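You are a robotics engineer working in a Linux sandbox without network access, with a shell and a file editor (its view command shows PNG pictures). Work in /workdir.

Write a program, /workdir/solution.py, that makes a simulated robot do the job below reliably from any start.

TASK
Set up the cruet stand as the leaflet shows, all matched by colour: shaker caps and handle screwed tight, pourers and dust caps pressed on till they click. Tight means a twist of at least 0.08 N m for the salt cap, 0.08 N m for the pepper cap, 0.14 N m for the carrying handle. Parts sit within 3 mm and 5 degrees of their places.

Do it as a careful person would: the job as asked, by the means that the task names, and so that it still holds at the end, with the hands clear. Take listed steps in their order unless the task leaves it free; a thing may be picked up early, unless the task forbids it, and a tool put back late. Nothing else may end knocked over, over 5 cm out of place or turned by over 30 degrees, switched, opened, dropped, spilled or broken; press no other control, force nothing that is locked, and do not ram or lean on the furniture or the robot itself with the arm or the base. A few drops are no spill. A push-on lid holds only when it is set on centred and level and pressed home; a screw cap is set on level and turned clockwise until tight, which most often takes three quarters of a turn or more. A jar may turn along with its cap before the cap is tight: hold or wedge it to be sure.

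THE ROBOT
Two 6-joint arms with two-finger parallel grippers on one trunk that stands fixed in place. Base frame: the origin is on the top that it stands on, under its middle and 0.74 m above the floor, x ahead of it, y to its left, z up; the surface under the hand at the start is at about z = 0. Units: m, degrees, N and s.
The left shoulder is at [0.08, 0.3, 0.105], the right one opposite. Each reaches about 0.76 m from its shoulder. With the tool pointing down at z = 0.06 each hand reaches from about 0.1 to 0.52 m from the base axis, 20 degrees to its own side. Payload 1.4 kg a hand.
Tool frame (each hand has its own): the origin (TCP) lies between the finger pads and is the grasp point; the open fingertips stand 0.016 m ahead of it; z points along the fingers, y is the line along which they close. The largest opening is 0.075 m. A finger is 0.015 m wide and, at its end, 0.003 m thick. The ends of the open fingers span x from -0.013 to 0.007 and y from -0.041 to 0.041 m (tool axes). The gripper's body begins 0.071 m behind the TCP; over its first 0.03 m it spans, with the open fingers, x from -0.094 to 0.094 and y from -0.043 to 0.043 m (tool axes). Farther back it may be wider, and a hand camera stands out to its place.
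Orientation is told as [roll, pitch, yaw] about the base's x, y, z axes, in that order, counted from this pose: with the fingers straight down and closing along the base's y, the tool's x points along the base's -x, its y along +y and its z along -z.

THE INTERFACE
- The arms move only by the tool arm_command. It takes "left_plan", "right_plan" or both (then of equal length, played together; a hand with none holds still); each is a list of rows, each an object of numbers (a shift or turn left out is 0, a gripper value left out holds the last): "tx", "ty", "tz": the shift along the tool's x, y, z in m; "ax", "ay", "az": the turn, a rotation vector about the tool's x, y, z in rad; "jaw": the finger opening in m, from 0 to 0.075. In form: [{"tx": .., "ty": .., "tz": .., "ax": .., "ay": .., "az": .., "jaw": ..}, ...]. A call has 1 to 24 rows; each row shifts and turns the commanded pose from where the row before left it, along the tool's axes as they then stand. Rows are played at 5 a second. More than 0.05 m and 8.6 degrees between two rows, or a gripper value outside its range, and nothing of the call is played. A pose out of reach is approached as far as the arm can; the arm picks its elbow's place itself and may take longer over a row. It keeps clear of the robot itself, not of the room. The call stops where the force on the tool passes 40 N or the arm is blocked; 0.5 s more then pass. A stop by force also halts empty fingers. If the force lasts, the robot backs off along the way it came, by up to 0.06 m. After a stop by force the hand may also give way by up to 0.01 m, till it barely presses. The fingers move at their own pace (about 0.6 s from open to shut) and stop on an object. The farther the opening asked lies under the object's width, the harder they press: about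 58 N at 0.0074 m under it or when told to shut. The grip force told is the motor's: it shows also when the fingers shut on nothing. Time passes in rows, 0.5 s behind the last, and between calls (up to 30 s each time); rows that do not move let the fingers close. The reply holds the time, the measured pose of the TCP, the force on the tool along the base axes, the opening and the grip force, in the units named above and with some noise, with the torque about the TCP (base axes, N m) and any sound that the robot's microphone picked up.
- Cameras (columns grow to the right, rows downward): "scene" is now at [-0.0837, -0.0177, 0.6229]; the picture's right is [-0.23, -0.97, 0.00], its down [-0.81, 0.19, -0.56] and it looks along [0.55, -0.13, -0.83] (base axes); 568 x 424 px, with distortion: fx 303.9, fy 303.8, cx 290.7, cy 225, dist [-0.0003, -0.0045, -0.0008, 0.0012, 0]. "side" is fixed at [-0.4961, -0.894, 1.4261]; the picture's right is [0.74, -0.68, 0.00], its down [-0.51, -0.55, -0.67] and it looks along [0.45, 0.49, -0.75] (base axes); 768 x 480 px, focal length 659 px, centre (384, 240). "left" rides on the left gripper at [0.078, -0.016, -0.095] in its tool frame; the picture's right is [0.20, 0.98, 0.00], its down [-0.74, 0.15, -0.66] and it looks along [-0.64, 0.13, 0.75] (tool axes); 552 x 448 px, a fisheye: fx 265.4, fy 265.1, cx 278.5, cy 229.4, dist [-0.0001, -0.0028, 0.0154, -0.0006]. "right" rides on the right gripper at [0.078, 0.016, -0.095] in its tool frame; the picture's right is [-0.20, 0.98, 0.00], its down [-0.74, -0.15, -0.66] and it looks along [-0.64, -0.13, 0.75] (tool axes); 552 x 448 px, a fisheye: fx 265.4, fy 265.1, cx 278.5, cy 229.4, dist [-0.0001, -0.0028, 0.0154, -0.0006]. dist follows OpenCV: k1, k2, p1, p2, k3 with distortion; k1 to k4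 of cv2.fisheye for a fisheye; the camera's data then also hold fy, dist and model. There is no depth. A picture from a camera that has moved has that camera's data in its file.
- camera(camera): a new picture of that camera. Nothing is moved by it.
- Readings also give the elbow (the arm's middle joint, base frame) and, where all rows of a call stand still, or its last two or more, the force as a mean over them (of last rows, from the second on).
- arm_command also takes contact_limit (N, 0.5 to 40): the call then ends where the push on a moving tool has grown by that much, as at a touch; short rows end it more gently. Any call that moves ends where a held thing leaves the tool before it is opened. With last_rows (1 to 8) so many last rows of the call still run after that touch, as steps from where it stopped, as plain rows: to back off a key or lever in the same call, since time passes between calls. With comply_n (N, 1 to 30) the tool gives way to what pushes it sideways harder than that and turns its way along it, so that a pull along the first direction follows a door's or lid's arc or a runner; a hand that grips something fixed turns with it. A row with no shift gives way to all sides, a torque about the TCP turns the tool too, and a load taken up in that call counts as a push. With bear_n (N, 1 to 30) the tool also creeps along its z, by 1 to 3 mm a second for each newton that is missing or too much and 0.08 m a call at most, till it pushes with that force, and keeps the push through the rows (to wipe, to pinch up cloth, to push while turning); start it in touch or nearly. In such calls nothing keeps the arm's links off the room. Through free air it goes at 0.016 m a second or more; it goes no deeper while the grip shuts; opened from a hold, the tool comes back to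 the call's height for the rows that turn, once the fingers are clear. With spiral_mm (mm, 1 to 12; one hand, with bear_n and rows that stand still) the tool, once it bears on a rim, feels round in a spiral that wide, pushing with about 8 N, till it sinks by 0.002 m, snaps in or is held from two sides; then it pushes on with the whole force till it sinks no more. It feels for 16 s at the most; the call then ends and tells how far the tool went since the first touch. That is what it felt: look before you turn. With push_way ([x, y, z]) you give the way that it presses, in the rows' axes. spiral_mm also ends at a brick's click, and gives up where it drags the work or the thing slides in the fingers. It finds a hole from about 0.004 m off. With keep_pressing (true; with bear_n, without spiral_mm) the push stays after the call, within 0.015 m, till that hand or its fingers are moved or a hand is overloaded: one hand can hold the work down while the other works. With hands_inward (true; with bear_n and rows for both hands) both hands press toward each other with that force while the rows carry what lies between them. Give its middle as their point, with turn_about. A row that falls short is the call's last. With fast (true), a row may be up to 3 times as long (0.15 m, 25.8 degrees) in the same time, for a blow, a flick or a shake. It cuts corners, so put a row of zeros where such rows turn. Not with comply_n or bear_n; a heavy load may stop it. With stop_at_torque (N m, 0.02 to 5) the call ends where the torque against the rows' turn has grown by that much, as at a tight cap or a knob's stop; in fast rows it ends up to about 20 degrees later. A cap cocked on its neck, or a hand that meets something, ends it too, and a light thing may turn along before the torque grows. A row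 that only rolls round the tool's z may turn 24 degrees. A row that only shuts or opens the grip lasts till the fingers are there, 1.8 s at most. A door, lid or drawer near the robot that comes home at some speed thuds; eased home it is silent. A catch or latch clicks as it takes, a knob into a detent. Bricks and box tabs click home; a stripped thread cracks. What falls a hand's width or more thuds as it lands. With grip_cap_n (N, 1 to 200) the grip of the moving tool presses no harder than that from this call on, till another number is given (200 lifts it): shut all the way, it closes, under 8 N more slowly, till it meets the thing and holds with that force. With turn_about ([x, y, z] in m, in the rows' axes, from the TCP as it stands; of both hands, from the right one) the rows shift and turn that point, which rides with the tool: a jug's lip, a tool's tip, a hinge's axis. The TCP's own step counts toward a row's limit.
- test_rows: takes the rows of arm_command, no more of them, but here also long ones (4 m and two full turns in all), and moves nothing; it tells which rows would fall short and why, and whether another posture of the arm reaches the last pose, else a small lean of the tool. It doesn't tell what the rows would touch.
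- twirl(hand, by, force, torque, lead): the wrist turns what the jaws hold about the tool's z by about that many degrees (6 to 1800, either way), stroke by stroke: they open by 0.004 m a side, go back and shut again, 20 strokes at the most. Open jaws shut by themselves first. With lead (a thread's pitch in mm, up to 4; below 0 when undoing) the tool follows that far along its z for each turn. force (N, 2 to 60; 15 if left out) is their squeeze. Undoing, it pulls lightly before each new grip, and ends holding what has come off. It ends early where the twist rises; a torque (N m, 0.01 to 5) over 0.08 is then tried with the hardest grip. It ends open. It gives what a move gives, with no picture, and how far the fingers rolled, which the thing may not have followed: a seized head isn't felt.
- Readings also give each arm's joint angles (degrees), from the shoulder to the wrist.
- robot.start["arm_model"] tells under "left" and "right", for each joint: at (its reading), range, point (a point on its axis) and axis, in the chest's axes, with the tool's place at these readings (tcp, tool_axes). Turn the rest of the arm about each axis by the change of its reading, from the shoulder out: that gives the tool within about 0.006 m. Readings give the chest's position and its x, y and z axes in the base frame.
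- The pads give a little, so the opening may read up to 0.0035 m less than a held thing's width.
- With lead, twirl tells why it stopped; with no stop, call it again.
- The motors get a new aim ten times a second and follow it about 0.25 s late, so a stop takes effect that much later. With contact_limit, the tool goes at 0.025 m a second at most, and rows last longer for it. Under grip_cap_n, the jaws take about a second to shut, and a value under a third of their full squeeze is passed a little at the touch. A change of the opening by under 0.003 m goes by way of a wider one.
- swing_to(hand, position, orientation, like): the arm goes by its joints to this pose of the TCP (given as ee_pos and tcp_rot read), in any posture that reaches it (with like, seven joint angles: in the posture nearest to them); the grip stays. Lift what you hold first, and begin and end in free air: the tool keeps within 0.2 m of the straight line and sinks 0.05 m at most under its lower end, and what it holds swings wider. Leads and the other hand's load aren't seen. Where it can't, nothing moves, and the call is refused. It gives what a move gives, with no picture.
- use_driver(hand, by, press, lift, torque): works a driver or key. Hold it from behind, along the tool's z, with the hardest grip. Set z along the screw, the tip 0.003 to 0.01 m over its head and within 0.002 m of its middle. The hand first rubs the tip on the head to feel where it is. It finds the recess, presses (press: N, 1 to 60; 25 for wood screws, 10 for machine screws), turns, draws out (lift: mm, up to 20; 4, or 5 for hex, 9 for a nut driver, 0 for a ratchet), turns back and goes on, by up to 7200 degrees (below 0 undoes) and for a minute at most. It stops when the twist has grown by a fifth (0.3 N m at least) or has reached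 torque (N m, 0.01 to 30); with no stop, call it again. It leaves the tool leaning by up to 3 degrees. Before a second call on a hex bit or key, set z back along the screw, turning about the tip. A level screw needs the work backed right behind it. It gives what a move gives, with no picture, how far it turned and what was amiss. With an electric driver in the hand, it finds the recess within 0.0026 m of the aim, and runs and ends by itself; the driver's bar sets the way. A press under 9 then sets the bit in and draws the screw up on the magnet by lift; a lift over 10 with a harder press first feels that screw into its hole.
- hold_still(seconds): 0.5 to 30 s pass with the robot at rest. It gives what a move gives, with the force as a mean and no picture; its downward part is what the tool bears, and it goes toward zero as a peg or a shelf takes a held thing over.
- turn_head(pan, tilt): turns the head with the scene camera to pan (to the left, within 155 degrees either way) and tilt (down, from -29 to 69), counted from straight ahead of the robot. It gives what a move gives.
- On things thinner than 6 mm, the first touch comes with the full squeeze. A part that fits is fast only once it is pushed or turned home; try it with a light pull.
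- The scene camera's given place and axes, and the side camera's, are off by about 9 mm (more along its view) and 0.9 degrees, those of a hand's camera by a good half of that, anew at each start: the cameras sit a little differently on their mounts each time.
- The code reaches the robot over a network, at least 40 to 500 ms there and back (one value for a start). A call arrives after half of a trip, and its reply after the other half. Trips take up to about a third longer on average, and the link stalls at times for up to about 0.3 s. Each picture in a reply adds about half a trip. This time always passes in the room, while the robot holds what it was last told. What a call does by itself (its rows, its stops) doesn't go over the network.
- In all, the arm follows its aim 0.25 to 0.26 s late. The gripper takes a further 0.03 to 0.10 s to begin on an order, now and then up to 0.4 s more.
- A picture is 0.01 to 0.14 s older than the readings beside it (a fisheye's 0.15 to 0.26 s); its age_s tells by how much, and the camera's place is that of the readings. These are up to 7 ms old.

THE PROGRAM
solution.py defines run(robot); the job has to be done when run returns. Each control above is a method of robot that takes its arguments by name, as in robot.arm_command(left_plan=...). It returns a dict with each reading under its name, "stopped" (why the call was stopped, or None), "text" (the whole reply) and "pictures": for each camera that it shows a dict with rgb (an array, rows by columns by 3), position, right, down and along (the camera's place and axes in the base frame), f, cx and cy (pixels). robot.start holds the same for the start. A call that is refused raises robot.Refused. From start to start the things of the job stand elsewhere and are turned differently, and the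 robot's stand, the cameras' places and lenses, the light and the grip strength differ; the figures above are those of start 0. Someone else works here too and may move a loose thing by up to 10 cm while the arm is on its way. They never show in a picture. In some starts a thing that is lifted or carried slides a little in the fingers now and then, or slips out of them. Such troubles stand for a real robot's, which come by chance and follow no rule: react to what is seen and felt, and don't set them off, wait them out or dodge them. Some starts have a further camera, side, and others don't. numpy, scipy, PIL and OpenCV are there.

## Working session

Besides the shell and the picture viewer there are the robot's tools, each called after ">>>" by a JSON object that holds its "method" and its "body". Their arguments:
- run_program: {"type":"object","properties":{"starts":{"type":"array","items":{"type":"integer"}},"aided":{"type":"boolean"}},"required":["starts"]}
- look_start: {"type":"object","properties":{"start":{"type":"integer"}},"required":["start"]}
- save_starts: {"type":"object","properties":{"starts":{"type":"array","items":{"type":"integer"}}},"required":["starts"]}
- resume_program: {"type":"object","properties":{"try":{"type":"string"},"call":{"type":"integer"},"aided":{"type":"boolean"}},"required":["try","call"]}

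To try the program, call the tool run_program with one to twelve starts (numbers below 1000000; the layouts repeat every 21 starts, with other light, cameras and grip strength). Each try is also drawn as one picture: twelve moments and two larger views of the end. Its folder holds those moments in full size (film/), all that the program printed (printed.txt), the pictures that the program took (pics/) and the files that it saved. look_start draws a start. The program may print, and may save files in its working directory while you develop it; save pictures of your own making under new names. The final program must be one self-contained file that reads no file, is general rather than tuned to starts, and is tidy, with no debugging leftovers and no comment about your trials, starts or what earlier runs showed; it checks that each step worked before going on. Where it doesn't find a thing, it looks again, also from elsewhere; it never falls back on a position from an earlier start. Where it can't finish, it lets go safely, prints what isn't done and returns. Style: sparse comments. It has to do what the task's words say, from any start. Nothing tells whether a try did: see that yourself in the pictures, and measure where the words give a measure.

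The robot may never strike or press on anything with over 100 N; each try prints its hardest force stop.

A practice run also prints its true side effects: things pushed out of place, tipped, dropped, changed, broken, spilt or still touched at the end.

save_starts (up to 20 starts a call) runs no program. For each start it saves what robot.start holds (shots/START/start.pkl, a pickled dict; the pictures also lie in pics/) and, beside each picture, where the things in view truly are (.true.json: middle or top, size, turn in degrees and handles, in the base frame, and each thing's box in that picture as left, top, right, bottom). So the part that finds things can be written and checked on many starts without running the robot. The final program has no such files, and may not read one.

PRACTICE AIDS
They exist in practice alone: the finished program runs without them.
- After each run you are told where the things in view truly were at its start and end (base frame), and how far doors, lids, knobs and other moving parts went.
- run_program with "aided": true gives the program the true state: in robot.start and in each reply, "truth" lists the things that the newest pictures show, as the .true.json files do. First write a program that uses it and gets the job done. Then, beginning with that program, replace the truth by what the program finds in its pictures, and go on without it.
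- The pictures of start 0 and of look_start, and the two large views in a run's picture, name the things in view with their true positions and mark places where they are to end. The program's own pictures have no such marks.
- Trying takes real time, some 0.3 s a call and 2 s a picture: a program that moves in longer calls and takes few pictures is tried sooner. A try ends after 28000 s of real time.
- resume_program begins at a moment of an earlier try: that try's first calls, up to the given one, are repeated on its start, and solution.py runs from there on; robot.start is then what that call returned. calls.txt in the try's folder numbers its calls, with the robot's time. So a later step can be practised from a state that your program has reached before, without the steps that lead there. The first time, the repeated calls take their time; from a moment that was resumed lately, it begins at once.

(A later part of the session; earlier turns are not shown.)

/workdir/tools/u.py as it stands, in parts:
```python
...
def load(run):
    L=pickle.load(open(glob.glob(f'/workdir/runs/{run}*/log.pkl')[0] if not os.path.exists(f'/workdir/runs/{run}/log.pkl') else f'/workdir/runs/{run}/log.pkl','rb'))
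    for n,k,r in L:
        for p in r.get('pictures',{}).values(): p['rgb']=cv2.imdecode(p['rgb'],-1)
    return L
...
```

```bash
cd /workdir/src; cat job.py
```

```text
# ---- The job

IN_HAND = np.r_[0.001, 0.0002, 0.001, np.radians([0.3, 2, 0.3])]
HOVER = 0.010


class Job:
    def __init__(self, robot):
        self.bench = bench = Bench(robot)
        self.belief = belief = bench.belief
        steps = [[] for _ in range(5)]
        for side, spice, tint, liquid, hue in ((1, 'salt', BLUE, 'oil', GREEN), (-1, 'pepper', DARK, 'vinegar', RED)):
            shaker, cap = [Thing(belief, f'{spice} {kind}', kind, tint) for kind in ('shaker', 'cap')]
            cruet, pourer, dust_cap = [Thing(belief, f'{liquid} {kind}', kind, hue) for kind in ('cruet', 'pourer', 'dust cap')]
            steps[0].append(Seat(shaker, bench.base, (-40, 58 * side, 10), 18))
            steps[1].append(Seat(cap, shaker, (0, 0, 57.3), 12.7, rest=8, pitch=3))
            steps[2].append(Seat(cruet, bench.base, (36, 58 * side, 10), 18))
            steps[3].append(Seat(pourer, cruet, (0, 0, 104), 14, snaps=True))
            steps[4].append(Seat(dust_cap, pourer, (0, 0, 41), 13, snaps=True))
        handle = Thing(belief, 'carrying handle', 'handle', METAL)
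        self.seats = sum(steps, []) + [Seat(handle, bench.base, (0, 0, 28), 12, rest=4.5, pitch=1)]
        bench.things = [seat.thing for seat in self.seats]
        self.finder = Finder(bench, self.seats)
        self.origin, self.clicks = None, 0

    def work(self):
        self.prepare()
        self.finder.update()
        for _ in range(3):
            for seat in self.seats:
                if not seat.done:
                    self.complete(seat)
            self.recover()
            for seat in self.seats:
                seat.done = seat.done and seat.entered() and seat.height() < 0.003 and tilt_of(seat.miss()) < 5
            if all(seat.done for seat in self.seats):
                return

    def prepare(self):
        bench = self.bench
        for arm, view in zip(bench.arms, bench.views_from(*bench.arms)):
            view.shapes = []
            self.belief.align([view], arm.fingers, [])
        self.clear_hands()

    def complete(self, seat):
        self.clicks = self.bench.clicks
        for attempt in range(8):
            try:
                if attempt:
                    self.recover(seat.thing)
                trace('==', seat.thing.name)
                if seat.stuck or not seat.entered():
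                    self.insert(self.fetch(seat), seat)
                (self.screw if seat.pitch else self.press)(seat)
                seat.done = True
                trace('DONE', seat=seat)
                return
            except Trouble as trouble:
                print(f'{seat.thing.name}: {trouble}')
                trace('TROUBLE', str(trouble))
        raise Trouble(f'the {seat.thing.name} could not be fitted')

    def recover(self, *suspects):
        self.empty_hands()
        self.clear_hands()
        self.finder.update(*suspects)

    def empty_hands(self):
        for arm in self.bench.arms:
            for step in (self.regain, self.put_back, self.lower):
                try:
                    if arm.load and arm.width > 0.002:
                        step(arm)
                except Trouble as trouble:
                    print(trouble)
            if arm.load:
                arm.load.local = arm.load = None
            if arm.grip:
                self.release(arm)

    def regain(self, arm):
        """Lift the load clear and find out how it now hangs in the fingers."""
        arm.pass_through([raised(arm.pose(), dz) for dz in (0.015, 0.03)], 0.3)
        self.check_hold(arm, None, slides=np.arange(0, 0.7 * arm.load.shape.high[2], 0.01), sigma=spread(2, 3, 6, 6))

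    def put_back(self, arm):
        bench, thing, R = self.bench, arm.load, self.origin[:3, :3]
        level = bench.resting(thing.shape, R, apply(self.origin, thing.shape.middle))
        for T in [self.origin] * bool(gap(level, self.origin)[0] < 0.01) + list(free_places(bench, thing, [R, *thing.attitudes(45)])):
            try:
                return self.put_down(arm, T)
            except Trouble:
                if not arm.load or arm.width < 0.002:
                    raise

    def lower(self, arm):
        """With no better place to be reached, the load goes down where it is."""
        thing = arm.load
        drop = self.bench.resting(thing.shape, thing.pose()[:3, :3], thing.centre())[2, 3] - thing.pose()[2, 3]
        arm.pass_through(raised(arm.pose(), np.linspace(0, drop, 8)), 0.15)

    def clear_hands(self):
        for arm in self.bench.arms:
            if not self.bench.parked(arm):
                self.bench.rise(arm)
        for arm in self.bench.arms:
            self.bench.park(arm)

    def finish(self):
        for _ in range(3):
            try:
                self.empty_hands()
                self.clear_hands()
                break
            except Trouble as trouble:
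                print(trouble)
        undone = [seat.thing.name for seat in self.seats if not seat.done]
        print('Not done: ' + ', '.join(undone) if undone else 'The cruet stand is set up.')

    def expect(self, thing, *cameras, guesses=(), needed=True):
        """Look, and make sure that the thing shows where it should. Unless it is needed, it may be out of sight."""
        sightings = self.bench.look(*cameras, thing=thing, guesses=guesses)
        own = [s for s in sightings if s.body is thing]
        trace('      sees', thing.name, [(round(s.support, 2), round(s.filled, 2), round(s.share, 2)) for s in own], level=2)
        if not any(map(plausible, own)) and (needed or any(s.share > 0.6 for s in own)):
            raise Trouble(f'the {thing.name} is not seen where it should be')
        return sightings

    # Grasping

    def reach_for(self, arm, thing, grip, goal, tolerance):
        """Bring the open fingers round the thing; goal() is the tool's pose by the latest estimate."""
        bench, shift = self.bench, np.zeros(3)
        bench.park(bench.other(arm))
        bench.open_to(arm, grip.opening())
        bench.travel(arm, arm.solve(backed(goal(), STANDOFF)))
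        arm.grip = grip
        self.expect(thing, arm)
        for attempt in range(6):
            T = pose(shift) @ goal()
            arm.follow([arm.line(backed(T, 0.015)), arm.line(T, backed(T, 0.015))], 0.3)
            self.expect(thing, arm)
            miss = (inv(arm.pose()) @ goal())[:3, 3]
            trace('reach miss', miss * 1000)
            if np.all(np.abs(miss) < vec(*tolerance) / 1000 * (1 + attempt / 8)):
                return
            shift += 0.6 * arm.pose()[:3, :3] @ miss
        raise Trouble(f'the fingers do not come to rest round the {thing.name}')

    def close_on(self, arm, thing, squeeze):
        arm.set_jaw(0, squeeze)
        trace('width', arm.width * 1000, arm.grip.width * 1000)
        if not -0.0045 < arm.width - arm.grip.width < 0.003:
            raise Trouble(f'the {thing.name} is not well between the fingers')

    def attach(self, arm, thing):
        """Take it that the closing fingers have centred the thing and squared it up."""
        grip, L = arm.grip, inv(arm.pose()) @ thing.pose()
        contact = apply(L, (grip.height + 0.005) * UP) * (1, 0, 1)
        axis = unit(L[:3, 2] * (1, 0, 1))
        R = expm(np.cross(L[:3, 2], axis)) @ L[:3, :3]
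        if grip.period:
            R = R @ rotz(wrap(np.degrees(np.arctan2(-R[1, 0], R[1, 1])), grip.period))
        thing.put(arm.pose() @ pose(contact - (grip.height + 0.005) * axis, R), np.r_[0.0015, 0.0006, 0.0015, np.radians([1, 2, 1])], arm)
        arm.load, arm.held = thing, arm.width

    def pick(self, arm, thing, grip, hold):
        bench = self.bench
        trace('pick', arm.side, grip.lean, grip.height * 1000)
        thing.tried.append((arm, grip))
        thing.axis = thing.pose()[:3, 2]
        thing.loosen(spread(1, 0, 0, 1))
        bench.park(bench.other(arm))
        above = [q for q in bench.exits(arm, arm.solve(thing.pose() @ hold)) if arm.chain.fk(q)[2, 3] > thing.centre()[2] + 0.11]
        above = [q for q in above if bench.clearance(arm, q[None], arm.OPEN)[0][0] > 0.02]
        if above:
            bench.open_to(arm, arm.OPEN)
            bench.travel(arm, above[0])
            sightings = self.expect(thing, arm, None, needed=False)
            for body in {s.body for s in sightings if s.share > 0.8} - {s.body for s in sightings if plausible(s)} - {bench.board}:
                raise Trouble(f'the {body.name} is not where it was')
        self.reach_for(arm, thing, grip, lambda: thing.pose() @ hold, (2.2, 3.5, 1.8) if thing.weight < 0.5 else (3, 4, 3))
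        self.close_on(arm, thing, thing.squeeze)
        self.origin = thing.pose()
        self.attach(arm, thing)
        arm.glide(raised(arm.pose(), 0.03))
        self.check_hold(arm)

    def check_hold(self, arm, *others, slides=(0.005, 0.015, 0.025), sigma=4 * IN_HAND):
        thing = arm.load
        thing.loosen(IN_HAND)
        down = unit(-arm.pose()[2, :3] * (1, 0, 1))
        guesses = [(arm.pose() @ pose(slide * down) @ thing.local, sigma, arm) for slide in slides]
        before = thing.local  # trace(
        self.expect(thing, arm, *others, guesses=guesses)
        trace('   hold changed', 1000 * (apply(thing.local, thing.shape.middle) - apply(before, thing.shape.middle)), gap(before, thing.local)[1], level=1)

    def detach(self, arm, T, sigma, host):
        arm.load.put(T, sigma, host)
        arm.load = None

    def release(self, arm):
        arm.ease()
        arm.set_jaw(max(arm.grip.opening(False), arm.width))
        arm.grip = None
        arm.pass_through([backed(arm.pose(), STANDOFF * k / 5) for k in range(1, 6)], 0.5)

    def put_down(self, arm, T):
        bench, thing = self.bench, arm.load
        T = T @ best_spin(bench, arm, T, 0.03)
        bench.travel(arm, arm.solve(raised(T, 0.03) @ inv(thing.local)))
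        try:
            self.check_hold(arm)
        except Trouble as trouble:
            print(trouble)
        arm.glide(raised(T, -0.002) @ inv(thing.local), 0.12, push=1, at=apply(thing.local, thing.shape.middle))
        self.detach(arm, bench.resting(thing.shape, T[:3, :3], thing.centre()), spread(3, 0.5, 1, 5), bench.board)
        thing.axis = T[:3, 2]
        self.release(arm)
        self.expect(thing, arm, None)

    def fetch(self, seat):
        bench, thing, lift = self.bench, seat.thing, seat.depth + 0.02
        for _ in range(5):
            if not thing.known() or not seat.host.known():
                raise Trouble(f'the {thing.name} or its seat has not been found')
            plan = plan_grasp(bench, thing, thing.grips, seat.pose(), lift)
            arm, grip, hold, *place = plan or plan_regrasp(bench, thing, seat.pose(), lift)
            self.pick(arm, thing, grip, hold)
            seat.stuck, seat.turned, self.clicks = False, 0.0, bench.clicks
            if not place:
                return arm
            self.put_down(arm, place[0])
        raise Trouble(f'the {thing.name} cannot be turned upright')

    # Fitting

    def watch(self, arm, points, unlike):
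        """The other hand is brought to look at the points from the side, clear of where the arm goes next; failing that, the head looks."""
        bench, other = self.bench, self.bench.other(arm)
        through = [b for b in bench.scene() if b.shape.distance(apply(inv(b.pose()), points)).min() < 0.003]
        low = raised(arm.pose(), -0.035)
        arm.ahead = arm.eased([low, backed(low, STANDOFF)])
        try:
            return other if bench.peer(other, points, 0.16, 22, through=through, unlike=[arm.camera.pose()[:3, 3], *unlike]) else None
        finally:
            arm.ahead = []

    def jostled(self, body):
        while body is not self.bench.board:
            body.loosen(spread(1, 0.05, 0.02, 0.7) if body is self.bench.base else spread(0.3, 0.1, 0.1, 1.5))
            body = body.carrier

    def insert(self, arm, seat):
        bench, thing, eyes = self.bench, seat.thing, []
        spin = best_spin(bench, arm, seat.pose(), seat.depth + 0.02)

        def posture(height, shift=(0, 0)):
            return arm.solve(seat.pose() @ pose((*shift, height)) @ spin @ inv(thing.local))

        bench.travel(arm, arm.lifted(posture(seat.depth + 0.02), 0.012))
        self.check_hold(arm)
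        self.expect(seat.host, arm, None, needed=False)
        for attempt in range(9):
            if attempt % 3 == 0:
                arm.follow([np.array([arm.posture(), posture(seat.depth + 0.02)])], 0.2)
                mouth = apply(seat.pose(), (seat.depth + 0.01) * UP)
                watcher = self.watch(arm, around(mouth, 0.8 * thing.shape.blocks[0][1][0], 0.013), eyes)
                eyes = [bench.other(arm).camera.pose()[:3, 3]]
                self.check_hold(arm, watcher)
            shift = bench.random.normal(0, 0.0006, 2) * (attempt > 1)
            for again in range(5):
                arm.settle(arm.lifted(posture(seat.depth, shift), HOVER), thing.local[:3, 3])
                self.check_hold(arm, watcher)
                entry = arm.chain.fk(arm.lifted(arm.posture(), seat.depth - seat.height())) @ thing.local
                miss = inv(seat.pose() @ pose((*shift, 0))) @ entry
                trace('entry miss', miss[:2, 3] * 1000, 'tilt %.1f yaw %.1f' % (tilt_of(miss), yaw_of(miss @ inv(spin))), 'h %.1f' % (1000 * (seat.height() - seat.depth)), seat=seat)
                if norm(miss[:2, 3]) < 0.0009 + 0.0002 * again:
                    break
            arm.follow([np.array([arm.posture(), arm.lifted(arm.posture(), seat.depth - 0.008 - seat.height())])], 0.06)
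            trace('in 8', seat=seat)
            arm.follow([np.array([arm.posture(), posture(seat.rest - 0.001)])], 0.06, push=1.5, at=thing.local[:3, 3])
            self.jostled(seat.host)
            self.check_hold(arm, watcher)
            trace('down', seat=seat)
            if seat.entered():
                return self.leave(arm, seat, watcher)
            arm.glide(raised(arm.pose(), seat.depth + 0.02 - min(seat.height(), seat.depth)), 0.15)
        raise Trouble(f'the {thing.name} does not go in')

    def leave(self, arm, seat, watcher):
        thing, held = seat.thing, seat.thing.pose()
        if seat.snaps:
            self.push(arm, seat, (5, 9))
        self.detach(arm, seat.level(seat.rest), spread(0.5, 1, 0.4, 2), seat.host)
        if seat.pitch:
            self.turn(arm, seat, 60, 30)
        self.release(arm)
        self.jostled(seat.host)
        self.expect(thing, arm, watcher, guesses=[(held, spread(1.5, 3, 2, 3), seat.host)])
        trace('released', seat=seat)
        if not seat.entered():
            raise Trouble(f'the {thing.name} has not stayed on its seat')

    def push(self, arm, seat, forces):
        for force in forces:
            if seat.snaps and self.bench.clicks > self.clicks:
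                break
            reply = arm.glide(raised(arm.pose(), -0.002), push=force, at=apply(inv(arm.pose()), seat.pose()[:3, 3]))
            trace('push', force, vec(*reply[arm.side + '_wrist_force']), seat=seat)
            if reply['stopped']:
                break

    def press(self, seat):
        bench, thing = self.bench, seat.thing
        for most in (12, 20, None):
            if seat.height() < 0.0025 and tilt_of(seat.miss()) < 4 and (bench.clicks > self.clicks or not seat.snaps):
                return
            plan = most and plan_grasp(bench, thing, SEATED_GRIPS.get(thing.kind, thing.grips))
            if not plan:
                seat.stuck = not seat.snaps or bench.clicks <= self.clicks
                raise Trouble(f'the {thing.name} does not go home')
            arm, grip, hold = plan
            thing.tried.append((arm, grip))
            self.reach_for(arm, thing, grip, lambda: thing.pose() @ hold, (2.5, 3.5, 2))
            arm.set_jaw(0, 28)
            if arm.width > 0.004:
                self.push(arm, seat, np.linspace(3, most if seat.snaps else most / 3, 4))
            self.release(arm)
            self.jostled(thing)
            self.expect(thing, arm, guesses=[(seat.level(0), spread(0.5, 1, 0.4, 2), seat.host)])

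    def turn(self, arm, seat, angle, step, limit=1.6):
        """Turn the gripped part clockwise in steps. True once the wrist falls behind by more than the limit, in degrees."""
        bench, thing, frame = self.bench, seat.thing, seat.level()
        angles = np.arange(angle + 1.0)
        path, margins = arm.chain.ik(frame @ pose(np.outer(-seat.pitch * angles / 360, UP), rotz(-angles)) @ inv(frame) @ arm.pose())
        room = bench.clearance(arm, path[::5], arm.grip.opening(False), spare=[thing])[0]
        free = (margins[::5] > 1.5) & (room > min(room[0], 0.004) - 0.003)
        last, turned, held = 5 * (np.argmin(np.r_[free, False]) - 1), 0, 0
        while turned < last and held < 2:
            goal = min(turned + (min(step, 5) if held else step), last)
            reply = arm.follow([path[turned:goal + 1]], 0.8, push=3, at=apply(inv(arm.pose()), frame[:3, 3]))
            lag = -np.degrees(logm(arm.chain.fk(path[goal])[:3, :3] @ arm.pose()[:3, :3].T))[2]
            turned, held = goal, (held + 1 + (lag > 3.3)) * (lag > limit)
            trace('turn', turned, 'lag', lag, 'M', reply[arm.side + '_torque'][2], 'w', arm.width * 1000, seat=seat)
            if reply['stopped']:
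                break
        sunk = min(seat.pitch * turned / 360, seat.height())
        thing.put(seat.level(seat.height() - sunk) @ rotation(-turned), spread(0.3, 1, 0.3, 4), seat.host)
        self.jostled(seat.host)
        return held > 1

    def stroke(self, seat, grips, squeeze, *pace):
        arm, grip, hold, angle = plan_stroke(self.bench, seat, grips)
        trace('stroke', arm.side, grip.lean, grip.height * 1000, angle)
        self.reach_for(arm, seat.thing, grip, lambda: seat.pose() @ pose(seat.height() * UP) @ hold, (3.5, 5, 3))
        self.close_on(arm, seat.thing, squeeze)
        tight = self.turn(arm, seat, angle, *pace)
        self.release(arm)
        return arm, tight

    def screw(self, seat):
        thing = seat.thing
        if thing.kind == 'handle':
            return self.screw_handle(seat)
        for count in range(12):
            arm, tight = self.stroke(seat, SEATED_GRIPS['cap'], 24 + 4 * max(count - 6, 0), 30)
            thing.loosen(spread(0, 2 * tight, 0, 0))
            self.expect(thing, arm)
            trace('stroke done', tight, seat=seat)
            if tight and seat.height() < 0.0025:
                return
        raise Trouble(f'the {thing.name} does not get tight')

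    def screw_handle(self, seat):
        """Spin the handle by its rod for as long as the ring follows, then tighten it by the ring."""
        thing, by_ring = seat.thing, False
        for _ in range(40):
            before = yaw_of(seat.miss())
            arm, tight = self.stroke(seat, RING_GRIPS, 16, 2, 2.5) if by_ring else self.stroke(seat, SEATED_GRIPS['handle'], 35, 60, 5)
            stroke = (before - yaw_of(seat.miss()) + 5) % 360 - 5
            guesses = [(seat.level() @ rotation(back), spread(0.3, 1, 0.3, 8), seat.host) for back in np.arange(stroke, 8, -20)]
            self.expect(thing, arm, None, guesses=guesses)
            followed = wrap(before - yaw_of(seat.miss()) - stroke / 2, 180) + stroke / 2
            seat.turned += followed
            trace('stroke done', tight, 'by', stroke, 'followed', followed, 'total', seat.turned, seat=seat)
            if by_ring and tight and (seat.height() < 0.002 or seat.turned > 720):
                return
            by_ring = stroke < 35 if by_ring else followed < stroke / 2
        raise Trouble(f'the {thing.name} does not get tight')
```

```bash
cd /workdir/src; cat find.py
```

```text
# ---- Finding the things

def blueness(s):
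    """From -1 to 1, whether what the outline encloses is blue rather than black."""
    picture, rim, depth = s.view.picture, s.colours != PLAIN, max(2, s.body.girth * s.scale / 4)
    inner, outer = [np.log(picture.sample((s.uv + d * s.n)[None, rim], picture.rgb)[0] + 8) @ vec(-1, 0, 1) for d in (-depth, depth)]
    return 2 * ramp(np.percentile(inner, 80) - 0.5 * np.median(outer), 0.25, 0.5) - 1


def uprightness(s):
    """From -1 to 1, whether a cap is turned as assumed: a shaker cap has six dots on top, a dust cap a dark hole below."""
    picture, thing, T = s.view.picture, s.body, inv(s.view.pose()) @ s.body.pose()
    facing = -unit(T[:3, 3]) @ T[:3, 2]

    def rings(radius):
        P = circle(radius, thing.shape.high[2] * (facing > 0), n=36) + np.c_[grid(1.5, 0.75), np.zeros(25)][:, None] / s.scale
        return np.log(picture.sample(picture.project(apply(T, P)), picture.rgb).sum(-1) + 60)

    if thing.kind == 'cap':
        light = rings(0.0068) * (1 if thing.colour == DARK else -1)
        dots = light - (np.roll(light, 3, 1) + np.roll(light, -3, 1)) / 2
        top = ramp(np.sort(dots.reshape(-1, 6, 6), 1)[:, 1].max(), 0.04, 0.11)
    else:
        top = ramp(np.percentile(rings(0.0053) - rings(0.001), 30, 1).max(), 0.24, 0.1)
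    return np.sign(facing) * ramp(abs(facing), 0.3, 0.55) * ramp(s.scale, 550, 850) * (2 * top - 1)


def likeness(s):
    thing = s.body
    value = min(s.support, thing.good + 0.02) if isinstance(thing.carrier, Thing) else 0.55 * s.support + 0.45 * s.contrast
    if thing.colour in (BLUE, DARK) and np.any(s.colours != PLAIN):
        value += 0.3 * min(blueness(s) * (1 if thing.colour == BLUE else -1), 0)
    return value + (0.15 * uprightness(s) if 'cap' in thing.kind else 0)


def convincing(s):
    thing = s.body
    if 'cap' in thing.kind:
        clear = uprightness(s) > 0.5 and (tilt_of(thing.pose()) < 90 or s.scale > 1100)
    else:
        clear = s.scale > (600 if thing.kind == 'handle' else 6 / thing.girth)
    return clear and s.share > 0.6 and thing.fit > thing.good and likeness(s) > thing.good - 0.08


def peaks(response, radii, count, least):
    """The highest spots of a half-resolution image, as pixels of the full one."""
    rows, columns = np.indices(response.shape)
    for _ in range(count):
        row, column = np.unravel_index(response.argmax(), response.shape)
        if response[row, column] > least:
            yield 2.0 * vec(column, row), response[row, column]
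        response = response * (np.hypot(rows - row, columns - column) > radii[row, column])


class Finder:
    def __init__(self, bench, seats):
        self.bench, self.belief, self.base = bench, bench.belief, bench.base
        self.seats = {seat.thing: seat for seat in seats}
        self.things = sorted(self.seats, key=lambda thing: (thing.kind == 'handle', -thing.girth))
        self.sure, self.fresh = set(), list(bench.arms)

    def update(self, *suspects):
        """Look round until each thing has been seen well, by the head and then by a hand."""
        bench = self.bench
        bench.views = []
        for thing in self.things:
            thing.loosen(spread(1.5, 0, 0, 2) * (thing.carrier is bench.board))
            if not thing.known() or thing in suspects:
                self.sure.discard(thing)
                thing.fit = 0.0
        for camera in self.vantages():
            self.examine(bench.views_from(camera)[0], camera is not None)
            unsure = [thing for thing in self.things if thing not in self.sure and (thing.kind == 'handle' or not thing.known())]
            bench.ceiling = max([thing.shape.high[2] + 0.033 for thing in unsure], default=0)
        for thing in self.things:
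            if thing not in self.sure and thing.fit < thing.good:
                thing.local = None
        bench.ceiling = max([thing.shape.high[2] + 0.033 for thing in self.things if not thing.known()], default=0)
        bench.turn_head(0, 60)

    def lost(self):
        return [thing for thing in [self.base] + self.things if not thing.known()]

    def vantages(self):
        bench = self.bench
        for pan in (0, -45, 45):
            if not pan or self.lost():
                bench.turn_head(pan, 60)
                yield None
        while self.fresh and self.base.known():
            arm = self.fresh.pop(0)
            for offset, distance in (((0, 0.12, 0.03), 0.34), ((-0.06, 0.25, 0.03), 0.28)):
                yield from self.visit(around(apply(self.base.pose(), vec(*offset) * (1, arm.outward, 1)), 0.06), distance, 50)
        spots = [vec(x, side * y, 0.03) for x, y in ((0.25, 0.45), (0.08, 0.52), (0.2, 0.15), (0.42, 0.35), (0.42, 0.1), (0.05, 0.15)) for side in (-1, 1)]
        visits = dict.fromkeys(self.things, 0)
        while self.base.known():
            waiting = [thing for thing in self.things if thing.known() and thing not in self.sure and visits[thing] < 3]
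            if self.lost() and spots and not any(thing.kind == 'handle' or thing.fit < thing.good for thing in waiting):
                yield from self.visit(around(spots.pop(0), 0.06), 0.3, 50)
            elif waiting:
                thing = max(waiting, key=lambda thing: (thing.kind == 'handle', thing.fit < thing.good, -visits[thing]))
                eyes = [view.pose()[:3, 3] for view in bench.views[-1:] if visits[thing]]
                lying = 'cap' in thing.kind and 60 < tilt_of(thing.pose()) < 120
                eyes = [thing.centre() + np.cross(thing.pose()[:3, 2], UP)] if lying else eyes
                visits[thing] += 1
                trace('visit', thing.name, thing.centre() * 1000)
                yield from self.visit(apply(thing.pose(), thing.skin[::len(thing.skin) // 12]), 0.15 + 1.2 * thing.shape.radius, 35 if lying else 50, through=[thing], unlike=eyes)
            else:
                break

    def visit(self, points, distance, elevation, **wishes):
        bench = self.bench
        for arm in sorted(bench.arms, key=lambda arm: norm(points.mean(0) - arm.chain.foot)):
            try:
                bench.park(bench.other(arm))
                if bench.peer(arm, points, distance, elevation, **wishes):
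                    yield arm
                    return
            except Trouble as trouble:
                print(trouble)

    def examine(self, view, by_hand):
        bench, belief = self.bench, self.belief
        if not self.base.known() and not self.find_base(view):
            return
        seen = bench.agree([view]) or [s.judge() for s in belief.sightings([view], bench.scene(), bench.scene())]
        if not bench.views:
            self.find_base(view)
        seen = {s.body: s for s in seen if s.share > 0.5}
        self.sure -= {body for body, s in seen.items() if not plausible(s)}
        doubtful = [thing for thing in self.things if not thing.known() or thing not in self.sure and (thing in seen or thing.fit < thing.good + 0.1)]
        guesses = [[(thing.pose(), thing.carrier)] if thing.known() else [] for thing in doubtful]
        for thing in doubtful:
            thing.local = None
        for thing, guess in zip(doubtful, guesses):
            self.search(thing, view, guess)
        for s in bench.agree([view]):
            if by_hand and s.body in self.things and convincing(s) and belief.sightings(bench.views, [s.body], bench.scene()):
                self.sure.add(s.body)
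        bench.keep([view])
        trace('examined', finder=self)

    def find_base(self, view):
        """The base is known by its white top and the colours in its pockets."""
        bench, base, best = self.bench, self.base, (0.5, None)
        felts = [(apply(seat.local, vec(0.008, 0, 0)), seat.thing.colour) for seat in self.seats.values() if seat.host is base and not seat.pitch]
        known = [base.pose()] if base.known() else []
        for T in known + self.sketches(view, base, [rotz(yaw) for yaw in range(0, 180, 12)])[:4]:
            saved = self.belief.save()
            base.put(T, spread(8, 0.3, 0.1, 5))
            sightings = self.belief.align([view], [base], [b for b in bench.scene() if b.rides_on(base)])
            for turned in (base.pose(), base.pose() @ rotation(180)) if sightings else ():
                uv = view.picture.project(apply(inv(view.pose()) @ turned, np.array([at for at, _ in felts])))
                match = np.mean([view.picture.sample(uv[None], view.picture.colour(colour))[0, k] for k, (_, colour) in enumerate(felts)])
                best = max(best, (0.7 * sightings[0].support + 0.3 * match, turned), key=lambda pair: pair[0])
            self.belief.restore(saved)
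        trace('base %.2f' % best[0])
        if best[1] is None or known and np.all(np.less(gap(known[0], best[1]), (0.008, 4))):
            return False
        if not known:
            bench.board.put(best[1] @ inv(BASE_ON_BOARD), spread(10, 0.5, 0.05, 2))
        base.put(best[1], spread(3, 0.2, 0.05, 1), bench.board)
        return True

    def search(self, thing, view, guesses):
        """Put the thing where it fits this view and the earlier ones best, if it fits anywhere."""
        bench, belief, seat = self.bench, self.belief, self.seats[thing]
        others = [b for b in self.things if b.known()]
        guesses = [(T, carrier if carrier.known() else bench.board) for T, carrier in guesses]
        if seat.host.known() and thing.tried:
            guesses.append((seat.pose() @ pose(seat.rest * UP), seat.host))
        poses = self.handle_sketches(view, thing) if thing.kind == 'handle' else self.sketches(view, thing, thing.attitudes(15))
        thing.fit, best = thing.good - 0.1, None
        for T, carrier in guesses + [(T, bench.board) for T in poses[:6]]:
            saved, sigma = belief.save(), self.doubt(thing, T) if carrier is bench.board else spread(1.5, 4, 3, 5)
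            thing.put(T, sigma, carrier)
            sightings = belief.align(bench.views[-4:] + [view], [thing], bench.scene())
            weights = [np.sqrt(min(s.w.sum(), 60)) * s.share for s in sightings]
            score = np.dot(weights, [likeness(s) for s in sightings]) / (sum(weights) + 0.3) - self.rarity(thing, thing.pose())
            score += 0.02 * (sum(map(plausible, sightings)) - 1)
            trace('      try', thing.name, thing.centre() * 1000, 't%.0f' % tilt_of(thing.pose()), '%.2f' % score, np.round([likeness(s) for s in sightings], 2), level=2)
            room = min([b.shape.distance(apply(inv(b.pose()), thing.centre()[None]))[0] for b in others if b is not carrier], default=1)
            if score > thing.fit + 0.01 and room > 0:
                thing.fit, best = score, (thing.pose(), sigma, carrier)
            belief.restore(saved)
        if best:
            thing.put(*best)

    def rarity(self, thing, T):
        """How much better than any other a pose must fit: things mostly stand as they last stood, on or beside the board."""
        off = np.abs(apply(inv(self.bench.board.pose()) @ T, thing.shape.middle)[:2]) - (0.2, 0.46)
        fallen = {'cap': (0, 0.03, 0.12, 0.12, 0.02), 'handle': (0, 0, 0.02, 0, 0)}.get(thing.kind, (0, 0.12, 0.12, 0.12, 0.08))
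        odd = 0.035 * (T[:3, 2] @ thing.axis < 0.7) if thing.tried else np.interp(tilt_of(T), (0, 20, 70, 130, 170), fallen)
        return odd + 0.8 * norm(np.maximum(off, 0)) * (thing.kind != 'handle')

    def doubt(self, thing, T):
        """How far off the pose of a thing that has just been found may be."""
        P, board = apply(T, thing.skin), self.bench.board.pose()
        holders = apply(board, np.c_[HOLDERS, np.zeros(len(HOLDERS))] / 1000)
        uneven = np.ptp(self.bench.floor(P)) > 0.005 or norm((P[:, None] - holders)[..., :2], axis=2).min() < 0.015
        if abs(wrap(tilt_of(T), 180)) < 5:
            return spread(5, 2.5, 1, 10) if uneven else spread(5, 0.2, 0.1, 10)
        return spread(5, 3, 8, 10) if uneven or abs(tilt_of(T) - 91) > 5 else spread(5, 0.7, 1.5, 10)

    def within_reach(self, P):
        feet = np.min([norm((P - arm.chain.foot)[..., :2], axis=-1) for arm in self.bench.arms], 0)
        ahead = apply(inv(self.bench.board.pose()), P)[..., 0] if self.bench.board.known() else 0
        return (feet > 0.075) & (feet < 0.65) & (P[..., 0] > -0.05) & (np.abs(P[..., 1]) < 0.8) & (ahead < 0.155)

    def unexplained(self, view, bodies, height=0.0):
        """At half resolution: where the pixels' rays come down to a height, and which meet neither the robot nor the bodies."""
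        eye = view.pose()
        rays, drop = view.picture.all_rays() @ eye[:3, :3].T, max(eye[2, 3] - height, 0.02)
        P = eye[:3, 3] + rays * (drop / np.maximum(-rays[..., 2:], drop))
        free = view.shows(P.reshape(-1, 3), bodies).reshape(P.shape[:2])
        return P, cv2.erode(free.astype(np.float32), np.ones((3, 3)))

    def seeds(self, view, thing):
        """Pixels where the thing's colour stands out in a patch of its size."""
        family = {BLUE, DARK} if thing.colour in (BLUE, DARK) else {thing.colour}
        akin = [b for b in self.things if b.known() and b.colour in family]
        P, free = self.unexplained(view, akin, BOARD_TOP + thing.shape.middle[2])
        for seat in self.seats.values() if thing is not self.base else ():
            if seat.host is self.base and (seat.thing.colour in family or DARK in family and not seat.pitch):
                mouth = apply(inv(view.pose()) @ seat.pose(), rectangle(0.026, 0.026, seat.depth))
                cv2.fillConvexPoly(free, (view.picture.project(mouth) / 2).astype(np.int32), 0)
        colour = view.picture.colour(thing.colour)[::2, ::2] * free
        size = thing.girth * view.picture.focal[0] / np.maximum(norm(P - view.pose()[:3, 3], axis=-1), 0.05) / 2
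        levels = np.array([blur(colour, 0.7 * 2 ** (k / 2)) for k in range(12)])
        level = np.clip(np.round(2 * np.log2(size / 1.2)), 0, 9).astype(int)
        response = np.take_along_axis(levels[:-2] - levels[2:], level[None], 0)[0] * self.within_reach(P)
        return [uv for uv, _ in peaks(response, 1.5 * size, 4, 0.06)]

    def along_ray(self, view, uv, shape, R):
        eye = view.pose()
        ray, height = eye[:3, :3] @ view.picture.rays(uv), shape.middle[2]
        for _ in range(3):
            T = self.bench.resting(shape, R, eye[:3, 3] + ray * (height - eye[2, 3]) / ray[2])
            height = apply(T, shape.middle)[2]
        return T

    def sketches(self, view, thing, attitudes):
        """Resting poses in which the thing's outline roughly encloses its colour, the best first."""
        rated, others = [], [body for body in self.bench.scene() if not body.rides_on(thing)]
        for uv in self.seeds(view, thing):
            floor = self.bench.floor(around(apply(self.along_ray(view, uv, thing.shape, np.eye(3)), thing.shape.middle), 0.025))
            leaning = [rotz(yaw) @ roty(30) for yaw in range(0, 360, 45)] * int(np.ptp(floor) > 0.005 and thing is not self.base)
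            kinds = {}
            for R in attitudes + leaning:
                T = self.along_ray(view, uv, thing.shape, R)
                s = Sighting(view, thing.shape, T, others)
                if np.sum(s.colours != PLAIN) > 5 and s.share > 0.4:
                    size = thing.girth * s.scale
                    shifts = grid(0.8 * size, max(1, size / 5))
                    contrast = np.subtract(*s.place(T).colouring(shifts, max(1.5, size / 7)))
                    kinds.setdefault(round(float(tilt_of(T))), []).append((contrast.max(), uv + shifts[contrast.argmax()], R))
            for contrast, at, R in [max(kind, key=lambda sketch: sketch[0]) for kind in kinds.values()]:
                T = self.along_ray(view, at, thing.shape, R)
                rated.append((contrast - (thing is not self.base and 2 * self.rarity(thing, T)), T))
        return [T for contrast, T in sorted(rated, key=lambda sketch: -sketch[0]) if contrast > 0.15]

    def handle_sketches(self, view, thing):
        """Poses with the foot on a glinting spot amid wood, the rod along a streak and the ring on more glints, the best first."""
        picture, back, bench = view.picture, inv(view.pose()), self.bench
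        P, free = self.unexplained(view, [b for b in bench.scene() if b is not bench.board], 0.018)
        L = apply(inv(bench.board.pose()), P)
        free *= (L[..., 0] < 0.145) & (norm(L[..., None, :2] - np.divide(HOLDERS, 1000), axis=-1).min(-1) > 0.017)
        free *= blur(picture.colour(RED)[::2, ::2] + picture.colour(GREEN)[::2, ::2], 2) < 0.3
        xx, xy, yy = cv2.split(picture.texture(3)[::2, ::2])
        wood = blur(picture.colour(WOOD)[::2, ::2] * free, 6) / (blur(free, 6) + 0.1)
        glint = (xx + yy - np.hypot(xx - yy, 2 * xy)) * ramp(wood, 0.3, 0.6) * free * self.within_reach(P)
        a = np.radians(np.arange(15, 360, 30))
        ring = np.c_[0.023 * np.sin(a), 0 * a, 0.176 + 0.023 * np.cos(a)], np.c_[np.cos(a), 0 * a, -np.sin(a)]
        rod = np.outer(np.linspace(0.03, 0.145, 10), UP), np.tile(UP, (10, 1))

        def evidence(T, part, weight):
            uv, on = [picture.project(apply(back @ T, part[0] + d * part[1])) for d in (0, 1e-3)]
            across, along = picture.grain(uv, unit(on - uv)[..., ::-1] * (1, -1), 1.5)
            shown = picture.sample(uv / 2, free) * picture.covers(uv)
            return np.mean(shown * ramp(across + weight * along, 0.3 + 0.25 * weight, 0.65 + 0.25 * weight) + 0.35 * (1 - shown), -1)

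        rated = []
        for uv, strength in peaks(glint, np.full(glint.shape, 7), 12, 0.25):
            for R, step in ((np.eye(3), 15), (rotx(92), 2)):
                foot = self.along_ray(view, uv, Shape().round(9.7, 9.7, 0, 18.5), R)
                T = pose(apply(foot, 0.009 * UP) + np.c_[grid(0.004, 0.002), np.zeros(25)][:, None], rotz(np.arange(0, 360, step)) @ R)
                T = T.reshape(-1, 4, 4) @ pose(-0.009 * UP)
                worth = (0.3 + 0.7 * evidence(T, rod, -1)) * evidence(T, ring, 0.7) * ramp(strength, 0, 0.6)
                rated.append((worth.max(), T[worth.argmax()]))
        rated.sort(key=lambda sketch: -sketch[0])
        trace('      handle', [round(float(worth), 2) for worth, _ in rated[:5]], level=2, rated=rated)
        return [T for worth, T in rated if worth > 0.27]
```

```bash
cd /workdir; python3 - <<'E'
import json,glob
for n in (0,3,17):
    f=sorted(glob.glob(f'shots/{n}/**/*.true.json',recursive=True))
    d=json.load(open([x for x in f if 'scene' in x][0]))
    things=d if isinstance(d,list) else d.get('things',d)
    print(n)
    for t in things:
        s=json.dumps(t)
        if any(k in s for k in ('board','base','tray','napkin','leaflet','holder')): print('  ',s[:330])
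E
ls tools; cat tools/sn.py; cat tools/e
```

```text
0
   {"name": "cruet base", "centre": [0.407, -0.038, 0.032], "size": [0.2, 0.15, 0.04], "yaw": -90.0, "tilt": 0, "foot_top_z": [0.012, 0.052], "box": [214, 169, 302, 235]}
   {"name": "cruet board", "centre": [0.367, -0.038, 0.019], "size": [0.86, 0.33, 0.038], "yaw": -90.0, "tilt": 0, "foot_top_z": [0.0, 0.038], "box": [68, 138, 414, 317]}
   {"name": "cruet leaflet", "centre": [0.661, -0.004, 0.133], "size": [0.42, 0.193, 0.265], "yaw": -91.0, "tilt": 0, "foot_top_z": [0.0, 0.265], "box": [123, 34, 308, 177]}
3
   {"name": "cruet base", "centre": [0.407, -0.088, 0.032], "size": [0.2, 0.15, 0.04], "yaw": -90.0, "tilt": 0, "foot_top_z": [0.012, 0.052], "box": [213, 222, 302, 291]}
   {"name": "cruet board", "centre": [0.367, -0.088, 0.019], "size": [0.86, 0.33, 0.038], "yaw": -90.0, "tilt": 0, "foot_top_z": [0.0, 0.038], "box": [63, 189, 442, 398]}
   {"name": "cruet leaflet", "centre": [0.659, -0.172, 0.133], "size": [0.42, 0.193, 0.265], "yaw": -90.0, "tilt": 0, "foot_top_z": [0.0, 0.265], "box": [174, 99, 334, 228]}
   {"name": "green napkin", "centre": [0.099, 0.583, 0.02], "corners": [[0.111, 0.479, 0.001], [0.121, 0.71, 0.014], [0.082, 0.727, 0.001], [0.083, 0.463, 0.001]], "top_z": 0.061, "own_corners": [[0.121, 0.568, 0.001], [0.083, 0.463, 0.001], [0.146, 0.543, 0.011], [0.082, 0.727, 0.001]], "lies_open": 0.18}
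17
   {"name": "cruet board", "centre": [0.367, 0.112, 0.019], "size": [0.86, 0.33, 0.038], "yaw": -90.0, "tilt": 0, "foot_top_z": [0.0, 0.038], "box": [105, 162, 437, 277]}
   {"name": "cruet base", "centre": [0.407, 0.112, 0.032], "size": [0.2, 0.15, 0.04], "yaw": -90.0, "tilt": 0, "foot_top_z": [0.012, 0.052], "box": [221, 176, 299, 225]}
   {"name": "cruet leaflet", "centre": [0.661, 0.112, 0.133], "size": [0.42, 0.193, 0.265], "yaw": -89.0, "tilt": 0, "foot_top_z": [0.0, 0.265], "box": [186, 52, 343, 165]}
a1.py
a2.py
aa.py
aa2.py
b1.py
b2.py
b3.py
b4.py
b5.py
b6.py
c1.py
c2.py
c3.py
c4.py
c5.py
c6.py
c7.py
c8.py
calls.py
cam.py
col.py
crop.py
d1.py
dd.py
dr.py
drift.py
e
e1.py
e2.py
ed.py
f1.py
f1.sh
f10.py
f2.py
f3.py
f4.py
f4.sh
f5.py
f6.py
f7.py
f7.sh
f8.py
f9.py
fake.py
fitlib.py
g1.py
g2.py
g3.py
g4.py
g5.py
g6.py
g7.py
g8.py
jq.py
kin.py
lay.py
lib.py
m.py
mv.py
ov.py
p1.py
p2.py
prof1.py
r0.py
replay.py
shape.py
sheet.py
slides.py
sn.py
snap.py
t.sh
tr.sh
u.py
w1.py
"""restores snapshots (snap.py) in the current sources"""
import os; os.environ['OPENBLAS_NUM_THREADS']='1'
from u import *
use('geo','vision','parts','belief','arm','bench','things','plan','find','job','dev')
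time.sleep=lambda s:None; cv2.setNumThreads(1)
class Run:
    def __init__(s,run):
        s.L=L=pickle.load(open(f'/workdir/runs/{run}/log.pkl','rb')); s.S=pickle.load(open(f'/tmp/snap/{run}.pkl','rb')); s.name=run
        s.start=s.un(L[0][2]); s.job=Job(s); s.b=s.job.bench; s.M=s.b.belief.members
    def un(s,r): return dict(r,pictures={c:dict(p,rgb=cv2.imdecode(p['rgb'],-1)) for c,p in r['pictures'].items()})
    def camera(s,camera):
        s.i+=1; assert s.L[s.i][1].get('camera')==camera,(s.i,camera); return s.un(s.L[s.i][2])
    def at(s,i): return next(e for e in s.S if e['i']+len(e['cams'])>=i)
    def restore(s,e):
        m=lambda j:None if j is None else s.M[j]; s.i=e['i']; s.b.belief.cov=e['cov'].copy()
        for j,(local,c) in e['bodies'].items(): s.M[j].local,s.M[j].carrier=local,m(c)
        for a,(q,err,w,load,grip) in zip(s.b.arms,e['arms']):
            a.q,a.errors,a.width,a.load,a.cached,a.grip=q,err,w,m(load),None,None
            if grip: a.grip=Grip(0,0,0,0); vars(a.grip).update(grip)
        s.truth=e['truth']
        return [m(c) for c in e['cams']],m(e['thing']),[(T,sg,m(c)) for T,sg,c in e['guesses']]
    def err(s,t):
        """error of the centre in the base's frame (mm), and of the tilt"""
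        d=1000*(apply(inv(s.b.base.pose()),t.centre())-apply(inv(true_pose(s.truth['cruet base'],s.b.base)),s.truth[t.name]['centre']))
        return d,tilt_of(t.pose())-s.truth[t.name]['tilt']
#!/bin/sh
cd /workdir/tools; { echo "from ed import *"; cat; } | python3 -
```

```bash
cd /workdir; cat src/dev.py; cat tools/g8.py; ls /tmp/snap | head -20; ls runs | tail -15
```

```text
# ---- development only
import pickle, re, os, traceback


class Logged:
    def __init__(s, robot):
        s.r = robot; s.start = robot.start; s.Refused = robot.Refused; s.log = [('start', {}, packed(robot.start))]; s.truth = {}; s.note(robot.start); s.t = 0

    def note(s, r):
        for t in r.get('truth', []): s.truth[t['name']] = t
        s.t = r.get('time_s', getattr(s, 't', 0)); s.last = r if 'time_s' in r else s.last

    def __getattr__(s, name):
        def f(**k):
            try:
                r = getattr(s.r, name)(**k)
            except s.Refused as e:
                s.log.append((name, k, {'refused': str(e)})); print('REFUSED', name, e); raise
            s.log.append((name, k, packed(r))); s.note(r); odd(name, r)
            return r
        return f

    def save(s):
        pickle.dump(s.log, open('log.pkl', 'wb'))


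def packed(r):
    r = dict(r)
    if 'pictures' in r: r['pictures'] = {c: dict(p, rgb=cv2.imencode('.png', p['rgb'])[1]) for c, p in r['pictures'].items()}
    return r


def errors(job, truth):
    b = job.bench
    if not b.base.known(): return 'no base'
    B, out = b.base.pose(), []
    TB = true_pose(truth['cruet base'], b.base) if 'cruet base' in truth else None
    for t in job.finder.things:
        tag = ''.join(w[0] for w in t.name.split()) + t.name[-1] + ('*' if t in job.finder.sure else ':')
        if not t.known(): out.append(tag + '--'); continue
        if t.name not in truth or TB is None: out.append(tag + '%.2f' % t.fit); continue
        d = 1000 * norm(apply(inv(B), t.centre()) - apply(inv(TB), truth[t.name]['centre'])); dt = tilt_of(t.pose()) - truth[t.name]['tilt']
        out.append(f"{tag}{d:.0f}" + (f"/t{dt:.0f}" if abs(dt) > 6 else ''))
    return ' '.join(out)


np.set_printoptions(suppress=True, precision=2, linewidth=220)


def true_pose(t, body):
    tilt, yaw = t.get('tilt', 0), t['yaw']
    if 'base' in t['name'] or 'board' in t['name']:
        return pose((t['centre'][0], t['centre'][1], t['foot_top_z'][0]), rotz(yaw + 90))
    R = rotz(yaw) @ (rotx(tilt) if 'handle' in t['name'] else roty(tilt))
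    if 'cap' in t['name'] and 8 < tilt < 45 and t['centre'][2] < 0.025: R = roty(-tilt)
    return pose(np.array(t['centre']) - R @ body.shape.middle, R)


def from_truth(job, truth):
    b = job.bench
    b.board.put(true_pose(truth['cruet board'], b.board), spread(8, 0.5, 0.05, 1))
    b.base.put(true_pose(truth['cruet base'], b.base), spread(1, 0.2, 0.05, 0.5), b.board)
    for s in job.seats:
        t = s.thing; T = true_pose(truth[t.name], t)
        t.put(T, spread(5, 0.2, 0.1, 5) if tilt_of(T) < 1 or tilt_of(T) > 179 else spread(5, 3, 8, 10), b.board)


DEV = {}


def odd(name, r):
    if name == 'camera': return
    lines = [l for l in r['text'].split('\n') if not re.match(r'(time_s|left_|right_|chest|head pan|truth|(left|right) joints allow|stops so far|heard)', l) and l.strip()]
    if lines or r['stopped'] or r.get('heard'): trace('   TEXT', (r['stopped'] or ' / '.join(lines))[:110], r.get('heard') or '')


def trace(*a, seat=None, level=0, **k):
    if 'robot' not in DEV: return
    r = DEV['robot']; extra = ''
    if 'finder' in k:
        b = k['finder'].bench; extra = errors(DEV['job'], r.truth) + ' cpu%.0f' % time.process_time()
        r.log[-1][2]['overlay'] = [(s.body.name, s.uv.astype(np.float32), s.judge().support, s.filled, s.share) for s in b.belief.sightings(b.views[-1:], b.scene(), b.scene())]
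    if seat and not seat.thing.known(): seat = None
    if seat and seat.thing.name in r.truth and (seat.host.name in r.truth or seat.host.name == 'base'):
        m = seat.miss(); t, h = r.truth[seat.thing.name], r.truth[seat.host.name if seat.host.name != 'base' else 'cruet base']
        H = true_pose(dict(h, tilt=0), seat.host); S = H @ seat.local
        d = (np.array(t['centre']) - apply(S, seat.thing.shape.middle)) * 1000
        e = (seat.thing.centre() - apply(seat.pose(), seat.thing.shape.middle)) * 1000
        extra = f"| est {e.round(1)} t{tilt_of(m):.1f} y{yaw_of(m):.1f} true {d.round(0)} t{t['tilt']} y{wrap(t['yaw'] - h['yaw']):.0f}"
    elif seat:
        m = seat.miss(); extra = f"| est {(m[:3, 3] * 1000).round(1)} t{tilt_of(m):.1f} y{yaw_of(m):.1f}"
    print(f"[{len(r.log) - 1} {r.t:.0f}s]", *[np.round(x, 1) if isinstance(x, (np.ndarray, float)) else x for x in a], extra, file=DEV['out'], flush=True)


def hook(robot):
    DEV['robot'] = robot = Logged(robot); DEV['out'] = open('trace.txt', 'w'); depth = [0]
    look = Bench.look
    print('env', {k: v for k, v in os.environ.items() if 'THREAD' in k}, file=DEV['out'])

    def plain(x):
        if isinstance(x, (Body, Linkage)): return ('member', x.belief.members.index(x))
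        if isinstance(x, Grip): return ('grip', vars(x))
        if isinstance(x, (list, tuple)): return ('list', [plain(y) for y in x])
        return ('raw', x)

    def record(cls, name):
        f = getattr(cls, name)

        def g(self, *a, **k):
            if not depth[0]:
                robot.log[-1][2].setdefault('events', []).append((cls.__name__, name, plain(self) if cls is Body else plain(a[0].grip) if cls is Job else None, plain(a), {n: plain(v) for n, v in k.items()}))
            depth[0] += 1
            try: return f(self, *a, **k)
            finally: depth[0] -= 1
        setattr(cls, name, g)

    def logged_look(self, *cameras, **k):
        out = look(self, *cameras, **k); log = robot.log
        for k, view in enumerate(self.views[-len(cameras):]):
            mine = [s for s in out if s.view is view]
            log[len(log) - len(cameras) + k][2]['overlay'] = [(s.body.name, s.uv.astype(np.float32), s.support, s.filled, s.share) for s in mine]
            if quality(mine) < 0.42: trace('   POOR VIEW', k, '%.2f' % quality(mine))
        return out
    Bench.look = logged_look
    for cls, names in ((Job, ('attach', 'detach')), (Body, ('loosen', 'put')), (Bench, ('look', 'views_from'))):
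        for name in names: record(cls, name)
    return robot
from u import *
use('geo')
A=sum([pickle.load(open(f,'rb')) for f in sorted(glob.glob('/tmp/g7_*.pkl'))],[]); n=0
for a in A:
    R=a['rows']; best=0
    for k,r in enumerate(R):
        if r['q']>R[best]['q']+.03: best=k
        if R[best]['q']>.7: break
    if best:
        n+=1; p,g=R[0],R[best]; tilt=np.degrees(np.arccos(min(1,p['T'][:3,2]@g['T'][:3,2])))
        if a['run'][-2:]=='99' and a['i']>800: continue
        print(a['run'][9:],a['i'],a['who'][1][:6],a['who'][2][:6],a['name'][-8:],best,'q %.2f>%.2f'%(p['q'],g['q']),'d%.1f t%.1f r%.0f'%(1000*norm(p['centre']-g['centre']),tilt,gap(p['T'],g['T'])[1]),'err %.1f/%.0f > %.1f/%.0f'%(norm(p['err'][0]),p['err'][1],norm(g['err'][0]),g['err'][1]),'W',[int(x[1]) for x in p['parts']],[int(x[1]) for x in g['parts']])
print(n,len(A))
020_start100.pkl
020_start101.pkl
020_start88.pkl
020_start89.pkl
020_start92.pkl
020_start93.pkl
020_start95.pkl
020_start97.pkl
020_start98.pkl
020_start99.pkl
019_start68
019_start72
019_start74
019_start79
019_start80
020_start100
020_start101
020_start88
020_start89
020_start92
020_start93
020_start95
020_start97
020_start98
020_start99
```

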